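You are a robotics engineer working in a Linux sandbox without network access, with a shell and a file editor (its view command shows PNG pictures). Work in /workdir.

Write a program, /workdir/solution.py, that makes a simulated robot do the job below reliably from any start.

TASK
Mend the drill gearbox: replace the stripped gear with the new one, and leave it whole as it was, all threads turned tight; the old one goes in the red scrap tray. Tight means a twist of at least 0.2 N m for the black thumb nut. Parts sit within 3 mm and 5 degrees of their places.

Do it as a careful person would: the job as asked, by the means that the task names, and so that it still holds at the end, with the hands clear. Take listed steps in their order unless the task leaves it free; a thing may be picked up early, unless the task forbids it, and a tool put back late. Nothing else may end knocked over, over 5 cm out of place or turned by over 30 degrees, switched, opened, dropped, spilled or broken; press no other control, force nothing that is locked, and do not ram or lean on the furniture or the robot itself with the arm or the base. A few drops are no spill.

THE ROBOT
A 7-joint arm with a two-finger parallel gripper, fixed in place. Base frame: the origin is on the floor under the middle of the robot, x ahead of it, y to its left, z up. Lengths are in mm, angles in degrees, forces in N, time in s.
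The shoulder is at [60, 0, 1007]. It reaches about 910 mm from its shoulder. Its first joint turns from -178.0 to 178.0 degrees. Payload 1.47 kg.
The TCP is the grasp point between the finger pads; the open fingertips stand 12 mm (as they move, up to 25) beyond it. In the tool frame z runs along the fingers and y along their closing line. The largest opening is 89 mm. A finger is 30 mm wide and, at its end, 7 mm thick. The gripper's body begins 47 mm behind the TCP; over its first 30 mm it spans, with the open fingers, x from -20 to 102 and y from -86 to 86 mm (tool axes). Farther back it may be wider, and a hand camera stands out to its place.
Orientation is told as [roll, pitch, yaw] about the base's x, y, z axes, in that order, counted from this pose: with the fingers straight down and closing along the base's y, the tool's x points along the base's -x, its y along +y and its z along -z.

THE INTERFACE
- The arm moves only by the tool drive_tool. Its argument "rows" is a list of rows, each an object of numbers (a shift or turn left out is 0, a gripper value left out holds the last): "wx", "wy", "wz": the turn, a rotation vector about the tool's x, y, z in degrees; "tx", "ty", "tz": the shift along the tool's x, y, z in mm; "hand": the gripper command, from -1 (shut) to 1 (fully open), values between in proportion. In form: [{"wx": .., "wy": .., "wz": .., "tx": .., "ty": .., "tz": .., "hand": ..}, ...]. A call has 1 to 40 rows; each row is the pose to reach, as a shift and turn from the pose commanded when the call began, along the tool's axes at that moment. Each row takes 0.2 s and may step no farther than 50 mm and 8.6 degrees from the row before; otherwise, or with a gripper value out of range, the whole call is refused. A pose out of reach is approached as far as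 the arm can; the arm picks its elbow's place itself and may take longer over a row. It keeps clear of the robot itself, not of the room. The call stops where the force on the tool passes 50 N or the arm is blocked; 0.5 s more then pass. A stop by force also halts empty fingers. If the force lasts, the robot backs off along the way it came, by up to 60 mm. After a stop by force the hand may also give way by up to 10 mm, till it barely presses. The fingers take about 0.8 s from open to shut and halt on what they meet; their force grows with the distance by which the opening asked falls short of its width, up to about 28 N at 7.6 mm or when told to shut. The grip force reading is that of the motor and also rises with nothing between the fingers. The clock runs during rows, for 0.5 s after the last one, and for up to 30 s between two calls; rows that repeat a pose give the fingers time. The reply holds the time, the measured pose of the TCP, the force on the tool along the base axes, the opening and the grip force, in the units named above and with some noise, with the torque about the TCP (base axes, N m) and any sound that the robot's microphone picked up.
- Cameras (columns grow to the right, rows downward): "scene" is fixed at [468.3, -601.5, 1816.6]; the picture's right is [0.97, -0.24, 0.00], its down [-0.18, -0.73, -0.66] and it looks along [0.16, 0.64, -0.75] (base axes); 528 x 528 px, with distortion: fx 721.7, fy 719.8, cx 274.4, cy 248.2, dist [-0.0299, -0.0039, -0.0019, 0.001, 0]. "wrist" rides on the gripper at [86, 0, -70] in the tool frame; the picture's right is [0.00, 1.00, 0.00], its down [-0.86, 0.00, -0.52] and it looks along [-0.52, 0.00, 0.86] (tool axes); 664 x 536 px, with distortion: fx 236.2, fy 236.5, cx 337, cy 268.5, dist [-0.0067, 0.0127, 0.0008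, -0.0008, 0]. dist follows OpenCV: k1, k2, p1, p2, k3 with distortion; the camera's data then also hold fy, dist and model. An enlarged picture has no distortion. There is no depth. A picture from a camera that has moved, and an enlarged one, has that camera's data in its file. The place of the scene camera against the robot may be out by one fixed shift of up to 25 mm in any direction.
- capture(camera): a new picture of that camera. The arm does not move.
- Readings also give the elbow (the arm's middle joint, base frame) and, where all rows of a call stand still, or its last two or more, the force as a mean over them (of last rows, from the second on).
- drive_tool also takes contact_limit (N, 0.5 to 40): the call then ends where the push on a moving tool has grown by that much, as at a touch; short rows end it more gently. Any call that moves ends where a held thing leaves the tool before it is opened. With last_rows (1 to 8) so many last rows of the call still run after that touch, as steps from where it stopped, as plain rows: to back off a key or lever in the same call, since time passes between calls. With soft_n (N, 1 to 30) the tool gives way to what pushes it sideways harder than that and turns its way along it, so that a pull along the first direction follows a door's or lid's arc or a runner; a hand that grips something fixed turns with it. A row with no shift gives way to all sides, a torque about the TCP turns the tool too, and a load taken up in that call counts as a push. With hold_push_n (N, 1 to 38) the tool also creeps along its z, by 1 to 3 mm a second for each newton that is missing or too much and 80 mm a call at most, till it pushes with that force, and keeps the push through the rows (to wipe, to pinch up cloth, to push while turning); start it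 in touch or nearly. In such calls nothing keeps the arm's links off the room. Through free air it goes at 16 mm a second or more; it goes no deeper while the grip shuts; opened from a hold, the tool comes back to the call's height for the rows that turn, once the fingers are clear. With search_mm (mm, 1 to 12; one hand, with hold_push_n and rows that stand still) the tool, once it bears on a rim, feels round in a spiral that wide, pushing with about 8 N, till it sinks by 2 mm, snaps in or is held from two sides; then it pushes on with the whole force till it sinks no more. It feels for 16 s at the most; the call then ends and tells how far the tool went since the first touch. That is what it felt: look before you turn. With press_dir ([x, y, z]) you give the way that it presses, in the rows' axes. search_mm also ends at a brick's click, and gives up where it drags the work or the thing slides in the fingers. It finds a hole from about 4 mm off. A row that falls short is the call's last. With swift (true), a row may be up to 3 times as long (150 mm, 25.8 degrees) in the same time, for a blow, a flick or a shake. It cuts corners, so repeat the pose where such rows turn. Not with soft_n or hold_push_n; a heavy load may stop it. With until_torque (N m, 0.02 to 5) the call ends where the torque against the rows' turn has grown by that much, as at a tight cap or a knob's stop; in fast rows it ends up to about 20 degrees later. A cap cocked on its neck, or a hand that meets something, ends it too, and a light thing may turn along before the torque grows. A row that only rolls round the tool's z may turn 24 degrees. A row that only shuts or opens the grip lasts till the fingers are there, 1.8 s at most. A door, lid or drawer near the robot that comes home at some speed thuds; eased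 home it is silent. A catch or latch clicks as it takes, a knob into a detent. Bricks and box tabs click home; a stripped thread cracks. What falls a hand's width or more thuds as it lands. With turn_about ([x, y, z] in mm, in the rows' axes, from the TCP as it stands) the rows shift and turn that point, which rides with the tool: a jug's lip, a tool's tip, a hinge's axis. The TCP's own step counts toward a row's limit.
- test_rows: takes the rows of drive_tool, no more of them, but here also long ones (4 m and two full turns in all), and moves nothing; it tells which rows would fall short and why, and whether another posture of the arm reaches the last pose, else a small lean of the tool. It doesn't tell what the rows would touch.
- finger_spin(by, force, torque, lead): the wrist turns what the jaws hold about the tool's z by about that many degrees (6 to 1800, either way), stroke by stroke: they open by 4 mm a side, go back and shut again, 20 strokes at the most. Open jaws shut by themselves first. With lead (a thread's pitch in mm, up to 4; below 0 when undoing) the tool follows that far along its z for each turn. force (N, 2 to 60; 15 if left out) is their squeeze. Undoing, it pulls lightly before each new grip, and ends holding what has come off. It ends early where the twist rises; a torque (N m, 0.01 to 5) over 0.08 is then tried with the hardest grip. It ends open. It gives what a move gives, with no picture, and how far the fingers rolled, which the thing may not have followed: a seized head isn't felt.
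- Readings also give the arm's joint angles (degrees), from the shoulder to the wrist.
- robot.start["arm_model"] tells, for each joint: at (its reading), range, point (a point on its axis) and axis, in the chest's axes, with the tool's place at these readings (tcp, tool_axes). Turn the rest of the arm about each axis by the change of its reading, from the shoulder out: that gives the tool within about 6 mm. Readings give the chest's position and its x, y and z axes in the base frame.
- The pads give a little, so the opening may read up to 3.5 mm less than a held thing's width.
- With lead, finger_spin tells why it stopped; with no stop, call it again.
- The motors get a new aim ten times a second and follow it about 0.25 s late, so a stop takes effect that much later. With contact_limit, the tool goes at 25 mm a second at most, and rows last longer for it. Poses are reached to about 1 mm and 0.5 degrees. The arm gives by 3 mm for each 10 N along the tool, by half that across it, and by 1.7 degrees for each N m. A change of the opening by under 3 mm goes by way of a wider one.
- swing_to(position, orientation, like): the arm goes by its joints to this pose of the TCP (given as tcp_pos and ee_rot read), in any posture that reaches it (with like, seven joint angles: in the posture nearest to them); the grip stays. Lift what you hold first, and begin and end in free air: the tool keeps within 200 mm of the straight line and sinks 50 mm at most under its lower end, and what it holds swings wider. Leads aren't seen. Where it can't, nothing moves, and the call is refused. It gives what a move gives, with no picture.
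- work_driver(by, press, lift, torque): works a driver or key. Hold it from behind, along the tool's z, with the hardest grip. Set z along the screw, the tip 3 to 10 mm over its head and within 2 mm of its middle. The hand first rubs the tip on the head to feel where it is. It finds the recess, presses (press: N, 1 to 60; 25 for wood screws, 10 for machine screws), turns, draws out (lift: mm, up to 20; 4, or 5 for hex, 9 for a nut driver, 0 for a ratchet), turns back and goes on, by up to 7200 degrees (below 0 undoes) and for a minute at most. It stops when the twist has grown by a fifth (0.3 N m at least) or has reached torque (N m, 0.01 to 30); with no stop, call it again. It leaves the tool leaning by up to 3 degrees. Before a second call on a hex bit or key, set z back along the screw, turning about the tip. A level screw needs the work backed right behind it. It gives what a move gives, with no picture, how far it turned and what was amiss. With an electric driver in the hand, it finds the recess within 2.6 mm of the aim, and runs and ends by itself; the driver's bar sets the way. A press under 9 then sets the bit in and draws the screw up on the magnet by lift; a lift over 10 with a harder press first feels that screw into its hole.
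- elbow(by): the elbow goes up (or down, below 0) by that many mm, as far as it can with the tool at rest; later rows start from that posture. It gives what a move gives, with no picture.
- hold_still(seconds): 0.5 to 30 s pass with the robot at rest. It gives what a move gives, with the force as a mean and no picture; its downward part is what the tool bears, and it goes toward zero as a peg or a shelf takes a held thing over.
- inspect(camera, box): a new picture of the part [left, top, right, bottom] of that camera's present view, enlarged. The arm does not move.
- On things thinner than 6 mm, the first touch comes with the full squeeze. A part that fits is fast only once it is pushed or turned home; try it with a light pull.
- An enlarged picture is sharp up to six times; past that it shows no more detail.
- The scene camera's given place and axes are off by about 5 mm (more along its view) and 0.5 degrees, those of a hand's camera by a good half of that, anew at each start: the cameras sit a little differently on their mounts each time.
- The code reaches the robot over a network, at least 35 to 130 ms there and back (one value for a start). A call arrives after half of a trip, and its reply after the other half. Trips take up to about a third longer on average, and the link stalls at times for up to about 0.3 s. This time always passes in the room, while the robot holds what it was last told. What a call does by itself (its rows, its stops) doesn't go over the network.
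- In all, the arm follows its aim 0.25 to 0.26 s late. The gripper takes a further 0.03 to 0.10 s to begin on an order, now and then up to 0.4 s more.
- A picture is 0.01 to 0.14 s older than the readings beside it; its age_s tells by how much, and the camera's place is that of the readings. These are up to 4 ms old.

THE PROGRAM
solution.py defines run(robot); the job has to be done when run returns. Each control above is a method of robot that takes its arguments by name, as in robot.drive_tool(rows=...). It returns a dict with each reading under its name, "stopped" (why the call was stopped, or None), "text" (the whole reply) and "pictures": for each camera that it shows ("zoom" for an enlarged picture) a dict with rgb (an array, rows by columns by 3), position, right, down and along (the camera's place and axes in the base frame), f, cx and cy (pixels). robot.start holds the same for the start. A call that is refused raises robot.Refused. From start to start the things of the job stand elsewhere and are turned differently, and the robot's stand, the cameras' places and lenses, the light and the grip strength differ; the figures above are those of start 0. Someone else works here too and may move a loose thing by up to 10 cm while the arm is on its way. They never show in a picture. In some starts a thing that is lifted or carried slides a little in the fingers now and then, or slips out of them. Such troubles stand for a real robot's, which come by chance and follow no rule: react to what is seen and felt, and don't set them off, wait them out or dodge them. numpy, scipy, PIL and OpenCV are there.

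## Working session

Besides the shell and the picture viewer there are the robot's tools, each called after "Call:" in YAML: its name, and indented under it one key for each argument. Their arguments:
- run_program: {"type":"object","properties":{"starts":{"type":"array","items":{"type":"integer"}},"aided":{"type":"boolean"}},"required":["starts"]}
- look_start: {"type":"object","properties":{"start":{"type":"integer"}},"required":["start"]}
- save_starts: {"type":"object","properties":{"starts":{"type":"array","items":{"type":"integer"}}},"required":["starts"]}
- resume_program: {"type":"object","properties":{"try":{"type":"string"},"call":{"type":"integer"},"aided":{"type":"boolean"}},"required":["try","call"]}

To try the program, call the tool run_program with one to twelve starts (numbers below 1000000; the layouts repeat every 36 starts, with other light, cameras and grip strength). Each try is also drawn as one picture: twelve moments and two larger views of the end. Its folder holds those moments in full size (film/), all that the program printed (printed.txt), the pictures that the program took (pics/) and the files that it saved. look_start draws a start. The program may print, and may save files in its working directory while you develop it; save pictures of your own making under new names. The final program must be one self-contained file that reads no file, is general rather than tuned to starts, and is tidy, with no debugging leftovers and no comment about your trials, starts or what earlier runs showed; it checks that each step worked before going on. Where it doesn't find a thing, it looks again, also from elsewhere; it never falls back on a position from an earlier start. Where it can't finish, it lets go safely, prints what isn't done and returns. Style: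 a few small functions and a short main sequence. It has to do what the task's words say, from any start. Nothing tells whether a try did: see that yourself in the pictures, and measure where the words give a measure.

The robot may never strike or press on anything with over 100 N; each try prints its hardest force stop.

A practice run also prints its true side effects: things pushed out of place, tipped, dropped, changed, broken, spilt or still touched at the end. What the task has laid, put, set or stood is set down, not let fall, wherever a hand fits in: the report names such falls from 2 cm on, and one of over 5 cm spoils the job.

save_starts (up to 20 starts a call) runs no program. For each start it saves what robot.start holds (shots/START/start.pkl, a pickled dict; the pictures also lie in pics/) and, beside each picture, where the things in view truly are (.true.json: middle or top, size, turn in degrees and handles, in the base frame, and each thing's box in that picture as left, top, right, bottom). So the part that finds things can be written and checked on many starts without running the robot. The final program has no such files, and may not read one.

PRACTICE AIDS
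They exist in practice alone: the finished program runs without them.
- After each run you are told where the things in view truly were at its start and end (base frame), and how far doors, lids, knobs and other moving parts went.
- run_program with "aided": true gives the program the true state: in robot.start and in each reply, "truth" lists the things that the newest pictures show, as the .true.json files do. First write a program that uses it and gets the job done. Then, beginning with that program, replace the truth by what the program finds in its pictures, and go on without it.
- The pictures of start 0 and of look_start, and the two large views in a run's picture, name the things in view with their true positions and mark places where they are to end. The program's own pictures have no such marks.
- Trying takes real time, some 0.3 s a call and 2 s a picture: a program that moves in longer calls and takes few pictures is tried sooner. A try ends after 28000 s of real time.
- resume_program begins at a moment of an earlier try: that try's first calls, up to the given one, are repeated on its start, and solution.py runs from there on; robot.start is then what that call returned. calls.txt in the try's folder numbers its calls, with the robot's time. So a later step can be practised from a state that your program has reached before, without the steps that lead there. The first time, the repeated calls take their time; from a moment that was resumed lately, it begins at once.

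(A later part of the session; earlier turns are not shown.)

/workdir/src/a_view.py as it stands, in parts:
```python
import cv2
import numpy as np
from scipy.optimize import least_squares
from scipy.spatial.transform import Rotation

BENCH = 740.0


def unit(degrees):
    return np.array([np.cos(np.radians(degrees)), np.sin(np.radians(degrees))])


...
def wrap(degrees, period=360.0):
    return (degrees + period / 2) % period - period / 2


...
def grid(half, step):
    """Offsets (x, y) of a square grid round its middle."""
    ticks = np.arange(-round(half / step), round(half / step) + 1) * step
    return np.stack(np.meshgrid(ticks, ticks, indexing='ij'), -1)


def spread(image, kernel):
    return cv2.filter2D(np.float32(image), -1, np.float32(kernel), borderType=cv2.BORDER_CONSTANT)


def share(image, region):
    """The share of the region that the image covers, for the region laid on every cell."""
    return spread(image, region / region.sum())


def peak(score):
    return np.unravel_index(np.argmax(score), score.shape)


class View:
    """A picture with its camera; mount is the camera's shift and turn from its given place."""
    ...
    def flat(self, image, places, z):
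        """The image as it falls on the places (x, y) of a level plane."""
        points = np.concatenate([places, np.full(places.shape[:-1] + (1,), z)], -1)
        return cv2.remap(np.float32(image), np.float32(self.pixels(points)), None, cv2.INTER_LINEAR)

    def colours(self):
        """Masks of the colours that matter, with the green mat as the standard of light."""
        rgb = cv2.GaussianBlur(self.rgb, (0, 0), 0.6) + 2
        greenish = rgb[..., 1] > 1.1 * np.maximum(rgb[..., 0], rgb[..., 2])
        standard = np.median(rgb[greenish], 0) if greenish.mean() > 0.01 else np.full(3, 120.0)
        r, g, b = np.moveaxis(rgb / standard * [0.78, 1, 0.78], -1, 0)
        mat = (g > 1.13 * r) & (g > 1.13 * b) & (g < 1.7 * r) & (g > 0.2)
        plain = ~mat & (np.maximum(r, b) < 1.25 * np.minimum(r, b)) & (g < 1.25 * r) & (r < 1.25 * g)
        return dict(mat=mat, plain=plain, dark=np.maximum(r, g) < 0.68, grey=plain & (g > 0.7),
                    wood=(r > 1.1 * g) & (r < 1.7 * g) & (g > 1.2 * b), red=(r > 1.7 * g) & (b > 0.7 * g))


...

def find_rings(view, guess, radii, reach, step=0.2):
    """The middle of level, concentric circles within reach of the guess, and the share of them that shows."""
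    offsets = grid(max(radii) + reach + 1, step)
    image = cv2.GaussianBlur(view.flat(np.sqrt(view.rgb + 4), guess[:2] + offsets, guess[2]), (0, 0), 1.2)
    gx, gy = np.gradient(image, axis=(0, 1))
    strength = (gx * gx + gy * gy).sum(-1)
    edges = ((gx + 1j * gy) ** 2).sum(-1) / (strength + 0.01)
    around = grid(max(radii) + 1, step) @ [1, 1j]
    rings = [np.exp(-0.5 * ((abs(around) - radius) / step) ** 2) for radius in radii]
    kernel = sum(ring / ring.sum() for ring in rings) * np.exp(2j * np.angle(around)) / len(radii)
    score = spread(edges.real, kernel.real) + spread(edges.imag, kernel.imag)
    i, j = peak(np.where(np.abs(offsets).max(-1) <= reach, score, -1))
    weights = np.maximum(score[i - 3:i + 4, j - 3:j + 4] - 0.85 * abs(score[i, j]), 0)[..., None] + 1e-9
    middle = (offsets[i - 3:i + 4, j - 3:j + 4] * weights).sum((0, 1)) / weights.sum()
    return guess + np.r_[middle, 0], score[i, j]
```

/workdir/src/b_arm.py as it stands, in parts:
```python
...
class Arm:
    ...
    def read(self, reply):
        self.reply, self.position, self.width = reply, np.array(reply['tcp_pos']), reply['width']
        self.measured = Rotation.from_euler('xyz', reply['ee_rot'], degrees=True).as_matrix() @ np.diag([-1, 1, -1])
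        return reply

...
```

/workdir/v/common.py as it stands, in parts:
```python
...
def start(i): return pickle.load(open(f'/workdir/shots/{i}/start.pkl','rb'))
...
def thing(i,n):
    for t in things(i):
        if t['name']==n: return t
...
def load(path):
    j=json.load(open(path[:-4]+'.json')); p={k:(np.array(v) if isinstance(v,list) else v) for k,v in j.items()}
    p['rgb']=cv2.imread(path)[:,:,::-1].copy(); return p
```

View /workdir/view/a.png

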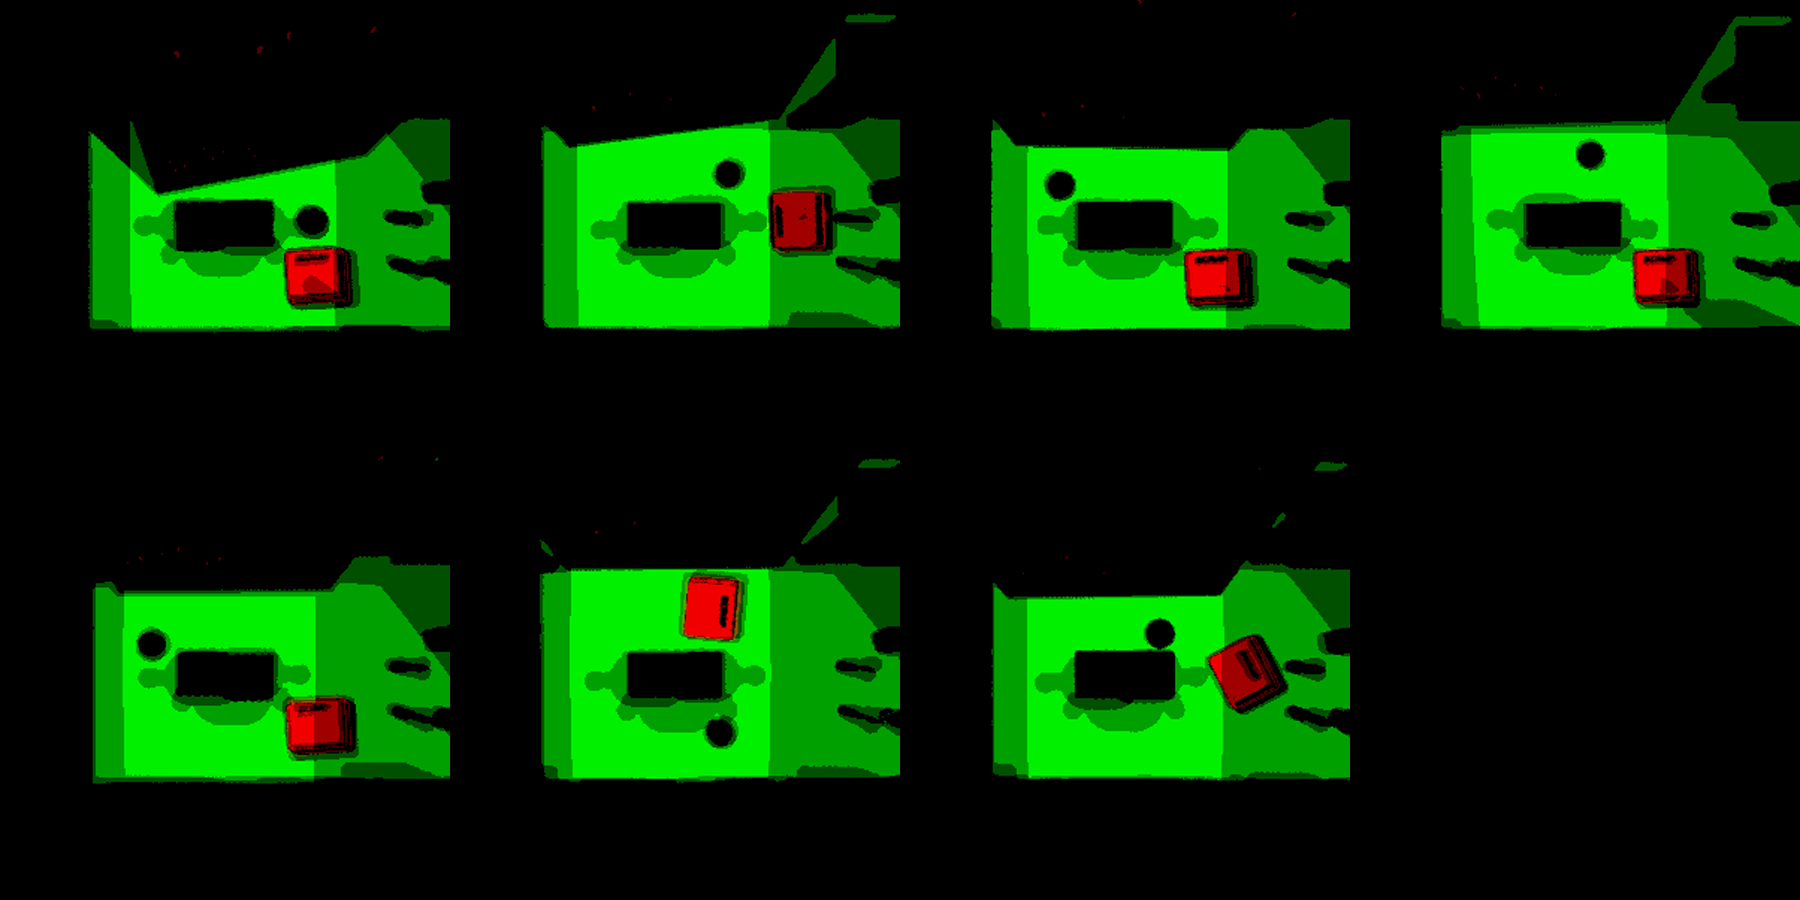

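```bash
cd /workdir && python3 - <<'E'
import sys; sys.path.insert(0,'v')
from common import *
exec(open('/workdir/src/a_view.py').read())
# radii of the inner parts' top faces, from pictures of start 0
def radial(v,c,R=27):
    r=np.arange(0.5,R,0.05); a=np.radians(np.arange(0,360,2))
    P=c[:2]+np.stack([np.outer(r,np.cos(a)),np.outer(r,np.sin(a))],-1)
    im=v.flat(np.sqrt(v.rgb+4),P,c[2]); g=np.linalg.norm(np.gradient(im,axis=0),axis=-1)
    p=np.median(g,1); from scipy.signal import find_peaks
    k,_=find_peaks(p,prominence=p.max()*0.1); return r[k]
for n in (153,156,158):
    v=View(load(f'runs/014_start0/pics/{n}_zoom.png'))
    for g,rad in (([715,196,859],(4.25,9.5)),([715,162,856],(3.3,7.5))):
        m,s=find_rings(v,np.array(g,float),rad,6); print(n,m-g,round(s,2),radial(v,m,12))
E
grep -h "gear\|bush" runs/015_start0/printed.txt | head -8 | cut -c1-600; python3 -c "
import json
for t in json.load(open('/workdir/shots/0/pics/000_scene.true.json'))['things']: print(t)"
```

```text
153 [-0.77 -1.58  0.  ] 0.92 [1.35 4.05 4.4  9.8 ]
153 [-0.48 -2.16  0.  ] 0.54 [1.5  3.35 8.2 ]
156 [-1.5  1.8  0. ] 0.9 [4.4  9.75]
156 [-1.16  0.99  0.  ] 0.5 [1.9 3.2 8.6]
158 [0.04 2.16 0.  ] 0.95 [4.1  4.4  9.75]
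158 [0.24 1.45 0.  ] 0.67 [0.8 3.3 8. ]
[('nylon bush', [715.0, 197.0, 901.0], -90.0, 0, [19.0, 19.0, 13.0], [895.0, 908.0])] [714.9 197.  921. ]
[('double gear', [716.0, 162.0, 896.0], -114.0, 0, [39.0, 39.0, 38.0], [877.0, 915.0])] [716.2 162.7 924. ]
[('stripped gear', [716.0, 197.0, 897.0], -90.0, 0, [51.0, 51.0, 28.0], [883.0, 911.0])] [715.7 196.8 919.7]
[('new gear', [606.0, 314.0, 754.0], -102.0, 0, [51.0, 51.0, 28.0], [740.0, 768.0])] [711.7 118.7 856.6]
[('new gear', [606.0, 314.0, 754.0], -102.0, 0, [51.0, 51.0, 28.0], [740.0, 768.0])] [719.5 124.1 857. ]
[('new gear', [606.0, 314.0, 754.0], -102.0, 0, [51.0, 51.0, 28.0], [740.0, 768.0])] [719.5 124.1 856.9]
{'name': 'new gear', 'centre': [606.0, 314.0, 754.0], 'size': [51.0, 51.0, 28.0], 'yaw': -102.0, 'tilt': 0, 'foot_top_z': [740.0, 768.0], 'box': [215, 246, 244, 270]}
{'name': 'gearbox cover', 'centre': [715.0, 180.0, 858.0], 'size': [144.0, 70.0, 56.0], 'yaw': -90.0, 'tilt': 0, 'foot_top_z': [830.0, 886.0], 'box': [281, 229, 328, 293]}
{'name': 'black thumb nut', 'centre': [715.0, 241.0, 875.0], 'size': [26.0, 26.0, 15.0], 'yaw': -90.0, 'tilt': 0, 'foot_top_z': [868.0, 883.0], 'box': [287, 219, 302, 233]}
{'name': 'black thumb nut', 'centre': [715.0, 119.0, 875.0], 'size': [26.0, 26.0, 15.0], 'yaw': -90.0, 'tilt': 0, 'foot_top_z': [868.0, 883.0], 'box': [307, 272, 322, 287]}
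{'name': 'scrap', 'top': [615.0, 0.0, 744.0], 'size': [109.0, 94.0], 'yaw': -87.0}
{'name': 'red scrap tray', 'centre': [615.0, 0.0, 752.0], 'size': [115.0, 100.0, 25.0], 'yaw': -87.0, 'tilt': 0, 'foot_top_z': [740.0, 765.0], 'box': [236, 354, 313, 433]}
```

```bash
cd /workdir && python3 - <<'E'
s=open('src/a_view.py').read()
s=s.replace('''import cv2
import numpy as np
''','''from dataclasses import dataclass

import cv2
import numpy as np
''')
old=s[s.index("        return dict(mat=mat, plain=plain"):s.index("def find_rings")]
new='''        return dict(mat=mat, plain=plain, light=g, red=(r > 1.5 * g) & (b > 0.7 * g),
                    warm=~mat & (r > 0.95 * g) & (r < 1.9 * g) & (g > 1.2 * b))


def spot_gearbox(view, near, half, step):
    """The best match for two dark nuts beside a grey cover over a wooden base: score, place, long axis."""
    places, masks = near + grid(half, step), view.colours()
    nut = view.flat(np.where(masks['mat'] | masks['warm'], 2, masks['light']), places, BENCH + NUT_TOP - 1)
    grey = view.flat(np.where(masks['plain'], np.minimum(masks['light'], 1.8), 0), places, BENCH + 128)
    wood, mat = view.flat(masks['warm'], places, BENCH + 10), view.flat(masks['mat'], places, BENCH)
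    nut[view.flat(np.ones_like(masks['light']), places, BENCH + NUT_TOP) < 1] = 2
    offsets, best = grid(130, step), (0, near, 0)
    for axis in np.arange(0, 180, step):
        along, across = offsets @ unit(axis), np.abs(offsets @ unit(axis + 90))
        base = (np.abs(along) < 95) & (across < 40)
        cover = share(grey, np.hypot(np.maximum(np.abs(along) - 12, 0), across) < 34) + 0.01
        nuts = np.maximum(*(share(nut, np.hypot(along - side, across) < 12) for side in (STUD, -STUD)))
        score = (np.maximum(1 - nuts / cover, 0) * np.minimum(share(wood, base) / 0.25, 1)
                 * np.minimum(share(mat, (np.abs(along) < 125) & (across < 100) & ~base) / 0.25, 1))
        if score.max() > best[0]:
            best = score.max(), places[peak(score)], axis
    return best


'''
s=s.replace(old,new).replace("BENCH = 740.0\n","BENCH = 740.0\nSTUD = 61.0\nNUT_TOP = 142.5\nCOVER_TOP = 145.8\n")
open('src/a_view.py','w').write(s)
E
cd v && cat > t2.py <<'E'
from common import *
import time
exec(open('/workdir/src/a_view.py').read())
for i in range(20):
    s=start(i); c=thing(i,'gearbox cover')
    for cam in ('scene','wrist'):
        v=View(s['pictures'][cam]); t=time.time()
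        sc,p,ax=spot_gearbox(v,np.array([300.,0]),850,5)
        print(i,cam,round(float(sc),2),p-c['centre'][:2],wrap(ax-c['yaw'],180).round(),end=' | ')
    if i in (0,1,2,6,7,8,10,13):
        L=pickle.load(open(f'/workdir/runs/022_start{i}/log.pkl','rb'))
        for t,pic,r in L['log']:
            if t.startswith('wide'):
                sc,p,ax=spot_gearbox(View(pic),np.array(c['centre'][:2])+1,200,3)
                print(round(float(sc),2),p-c['centre'][:2],wrap(ax-c['yaw'],180).round(),end=' | ')
    print()
E
python3 t2.py
```

```text
0 scene 0.51 [ -5. -10.] 0.0 | 0 wrist 0.61 [-5.  0.] 0.0 | 0.45 [-2. -2.] 0.0 | 0.22 [-158.  139.] -66.0 | 0.63 [-2. -2.] 0.0 | 
1 scene 0.46 [ 15. -10.] 0.0 | 1 wrist 0.51 [ 25. -20.] -40.0 | 0.36 [-2.  4.] 0.0 | 0.4 [1. 4.] 0.0 | 0.49 [4. 1.] 0.0 | 
2 scene 0.56 [ 15. -20.] 0.0 | 2 wrist 0.31 [ 25. 100.] 40.0 | 0.54 [ 4. -2.] 0.0 | 0.45 [4. 1.] 0.0 | 0.35 [-2.  1.] 0.0 | 
3 scene 0.57 [ 5. 10.] 0.0 | 3 wrist 0.47 [-5.  0.] 0.0 | 
4 scene 0.56 [10. 25.] 0.0 | 4 wrist 0.61 [25. 10.] 30.0 | 
5 scene 0.58 [10. 10.] 0.0 | 5 wrist 0.6 [35. 15.] 45.0 | 
6 scene 0.49 [15. -5.] 0.0 | 6 wrist 0.31 [ 420. -340.] -40.0 | 0.35 [ 1. 10.] 0.0 | 0.45 [ 4. -2.] 0.0 | 0.55 [ 1. -5.] 0.0 | 
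7 scene 0.59 [ 8. -7.] 0.0 | 7 wrist 0.65 [ 8. -7.] -25.0 | 0.4 [1. 1.] 0.0 | 0.35 [-2.  1.] 0.0 | 0.41 [ 1. -2.] 0.0 | 
8 scene 0.55 [15. 15.] 0.0 | 8 wrist 0.44 [-5. 10.] 5.0 | 0.43 [4. 4.] 0.0 | 0.54 [-119.  -80.] -21.0 | 0.5 [1. 1.] 0.0 | 
9 scene 0.63 [15.  5.] 0.0 | 9 wrist 0.42 [ 45. -30.] -55.0 | 
10 scene 0.51 [ 10. -10.] 0.0 | 10 wrist 0.78 [  70. -490.] -35.0 | 0.53 [ 4. -2.] 0.0 | 0.48 [1. 1.] 0.0 | 0.4 [-2. -2.] 0.0 | 
11 scene 0.64 [20. -5.] 0.0 | 11 wrist 0.49 [-5. -5.] 0.0 | 
12 scene 0.58 [ 5. 20.] 0.0 | 12 wrist 0.53 [55. -5.] 65.0 | 
13 scene 0.57 [7. 4.] 0.0 | 13 wrist 0.58 [-3.  9.] 0.0 | 0.41 [1. 7.] 0.0 | 0.4 [ 7. -2.] 0.0 | 0.47 [-2. -5.] 0.0 | 
14 scene 0.61 [ 10. -10.] 0.0 | 14 wrist 0.56 [-10.   0.] 0.0 | 
15 scene 0.54 [10. 20.] 0.0 | 15 wrist 0.38 [70. 25.] 20.0 | 
16 scene 0.58 [25. 30.] 0.0 | 16 wrist 0.57 [ 110. -130.] 65.0 | 
17 scene 0.59 [ 10. -10.] 0.0 | 17 wrist 0.47 [-5.  0.] 0.0 | 
18 scene 0.56 [ 15. -10.] 0.0 | 18 wrist 0.46 [ 45. -25.] -55.0 | 
19 scene 0.53 [20. 15.] 0.0 | 19 wrist 0.62 [-5.  0.] 0.0 | 
```

```bash
cd /workdir && python3 - <<'E'
s=open('src/a_view.py').read()
s=s[:s.index("def spot_gearbox")]+'''def ring_map(view, places, z, radii):
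    """For each place of a square grid, the share of these level circles round it that shows as an edge."""
    step = places[1, 0, 0] - places[0, 0, 0]
    image = cv2.GaussianBlur(view.flat(np.sqrt(view.rgb + 4), places, z), (0, 0), 1.2)
    gx, gy = np.gradient(image, axis=(0, 1))
    edges = ((gx + 1j * gy) ** 2).sum(-1) / ((gx * gx + gy * gy).sum(-1) + 0.01)
    around = grid(max(radii) + 4 * step, step) @ [1, 1j]
    rings = [np.exp(-0.5 * ((abs(around) - radius) / step) ** 2) for radius in radii]
    kernel = sum(ring / ring.sum() for ring in rings) * np.exp(2j * np.angle(around)) / len(radii)
    return spread(edges.real, kernel.real) + spread(edges.imag, kernel.imag)


def find_rings(view, guess, radii, reach):
    """The middle of level, concentric circles within reach of the guess, and how well they show (0 to 1)."""
    offsets = grid(max(radii) + reach + 1, 0.2)
    score = ring_map(view, guess[:2] + offsets, guess[2], radii)
    i, j = peak(np.where(np.abs(offsets).max(-1) <= reach, score, -1))
    weights = np.maximum(score[i - 3:i + 4, j - 3:j + 4] - 0.85 * abs(score[i, j]), 0)[..., None] + 1e-9
    middle = (offsets[i - 3:i + 4, j - 3:j + 4] * weights).sum((0, 1)) / weights.sum()
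    return guess + np.r_[middle, 0], score[i, j]


def spot_gearbox(view, near, half, step):
    """The best match for two dark nuts beside a grey cover over a wooden base: score, place, long axis."""
    places, masks = near + grid(half, step), view.colours()
    rims = ring_map(view, near + grid(half, step / 3), BENCH + NUT_TOP, [12.5])
    dull = view.flat(~masks['mat'] & ~masks['warm'] & (masks['light'] < 1.3), places, BENCH + NUT_TOP)
    nuts = cv2.dilate(rims, np.ones((5, 5)))[::3, ::3].clip(0) * share(dull, np.hypot(*grid(10, step).T) < 10)
    grey = view.flat(masks['plain'] & (masks['light'] > 0.7), places, BENCH + 128)
    wood, mat = view.flat(masks['warm'], places, BENCH + 10), view.flat(masks['mat'], places, BENCH)
    offsets, best = grid(130, step), (0, near, 0)
    for axis in np.arange(0, 180, step):
        along, across = offsets @ unit(axis), np.abs(offsets @ unit(axis + 90))
        base = (np.abs(along) < 95) & (across < 40)
        score = (np.minimum(*(share(nuts, np.hypot(along - side, across) < step) for side in (STUD, -STUD)))
                 * share(grey, np.hypot(np.maximum(np.abs(along) - 12, 0), across) < 34)
                 * np.minimum(share(wood, base) / 0.25, 1)
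                 * np.minimum(share(mat, (np.abs(along) < 125) & (across < 100) & ~base) / 0.25, 1))
        if score.max() > best[0]:
            best = score.max(), places[peak(score)], axis
    return best
'''
open('src/a_view.py','w').write(s)
E
cd v && sed -i 's/+1,200,3)/+1,201,3)/' t2.py && time python3 t2.py
```

```text
0 scene 0.63 [-5. -5.] 0.0 | 0 wrist 0.61 [0. 0.] 0.0 | 0.54 [-2. -2.] 0.0 | 0.03 [-161.  106.] -30.0 | 0.43 [1. 1.] 0.0 | 
1 scene 0.62 [ 20. -10.] 0.0 | 1 wrist 0.42 [  40. -115.] 40.0 | 0.59 [-2.  1.] 0.0 | 0.55 [1. 4.] 0.0 | 0.72 [4. 1.] 0.0 | 
2 scene 0.68 [ 10. -20.] 0.0 | 2 wrist 0.27 [ 40. -85.] -75.0 | 0.76 [ 4. -2.] 0.0 | 0.63 [4. 4.] 0.0 | 0.52 [-2.  1.] 0.0 | 
3 scene 0.73 [ 5. 15.] 0.0 | 3 wrist 0.54 [-5.  0.] 0.0 | 
4 scene 0.67 [10. 25.] 0.0 | 4 wrist 0.6 [55. 35.] 65.0 | 
5 scene 0.68 [10. 10.] 0.0 | 5 wrist 0.39 [ 30. 100.] -45.0 | 
6 scene 0.7 [10. -5.] 0.0 | 6 wrist 0.23 [ 420. -340.] -40.0 | 0.56 [1. 4.] 0.0 | 0.66 [ 4. -2.] 0.0 | 0.67 [-2. -2.] 0.0 | 
7 scene 0.69 [13. -7.] 0.0 | 7 wrist 0.42 [-42. -97.] 45.0 | 0.63 [1. 1.] 0.0 | 0.63 [-2.  1.] 0.0 | 0.57 [ 1. -2.] 0.0 | 
8 scene 0.71 [15. 15.] 0.0 | 8 wrist 0.55 [0. 5.] 0.0 | 0.61 [ 4. -2.] 0.0 | 0.58 [ 1. -2.] 0.0 | 0.7 [1. 1.] 0.0 | 
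9 scene 0.69 [15.  5.] 0.0 | 9 wrist 0.41 [  35. -110.] 45.0 | 
10 scene 0.66 [ 10. -10.] 0.0 | 10 wrist 0.63 [ 0. -5.] 0.0 | 0.7 [4. 1.] 0.0 | 0.63 [1. 4.] 0.0 | 0.6 [-2. -2.] 0.0 | 
11 scene 0.67 [ 25. -10.] 0.0 | 11 wrist 0.75 [ 0. -5.] 0.0 | 
12 scene 0.68 [15. 30.] 0.0 | 12 wrist 0.29 [45. 45.] 75.0 | 
13 scene 0.67 [7. 4.] 0.0 | 13 wrist 0.68 [-3.  9.] 0.0 | 0.58 [1. 7.] 0.0 | 0.57 [4. 1.] 0.0 | 0.71 [-2. -5.] 0.0 | 
14 scene 0.69 [ 10. -15.] 0.0 | 14 wrist 0.66 [-10.   0.] 0.0 | 
15 scene 0.73 [10. 20.] 0.0 | 15 wrist 0.37 [ 45. -15.] 85.0 | 
16 scene 0.61 [30. 35.] 0.0 | 16 wrist 0.67 [5. 0.] 0.0 | 
17 scene 0.73 [ 10. -10.] 0.0 | 17 wrist 0.63 [-5.  0.] 0.0 | 
18 scene 0.65 [ 15. -10.] 0.0 | 18 wrist 0.62 [-10.   0.] 0.0 | 
19 scene 0.69 [20. 15.] 0.0 | 19 wrist 0.67 [0. 0.] 0.0 | 
real	1m4.617s
user	1m2.196s
sys	0m2.338s
```

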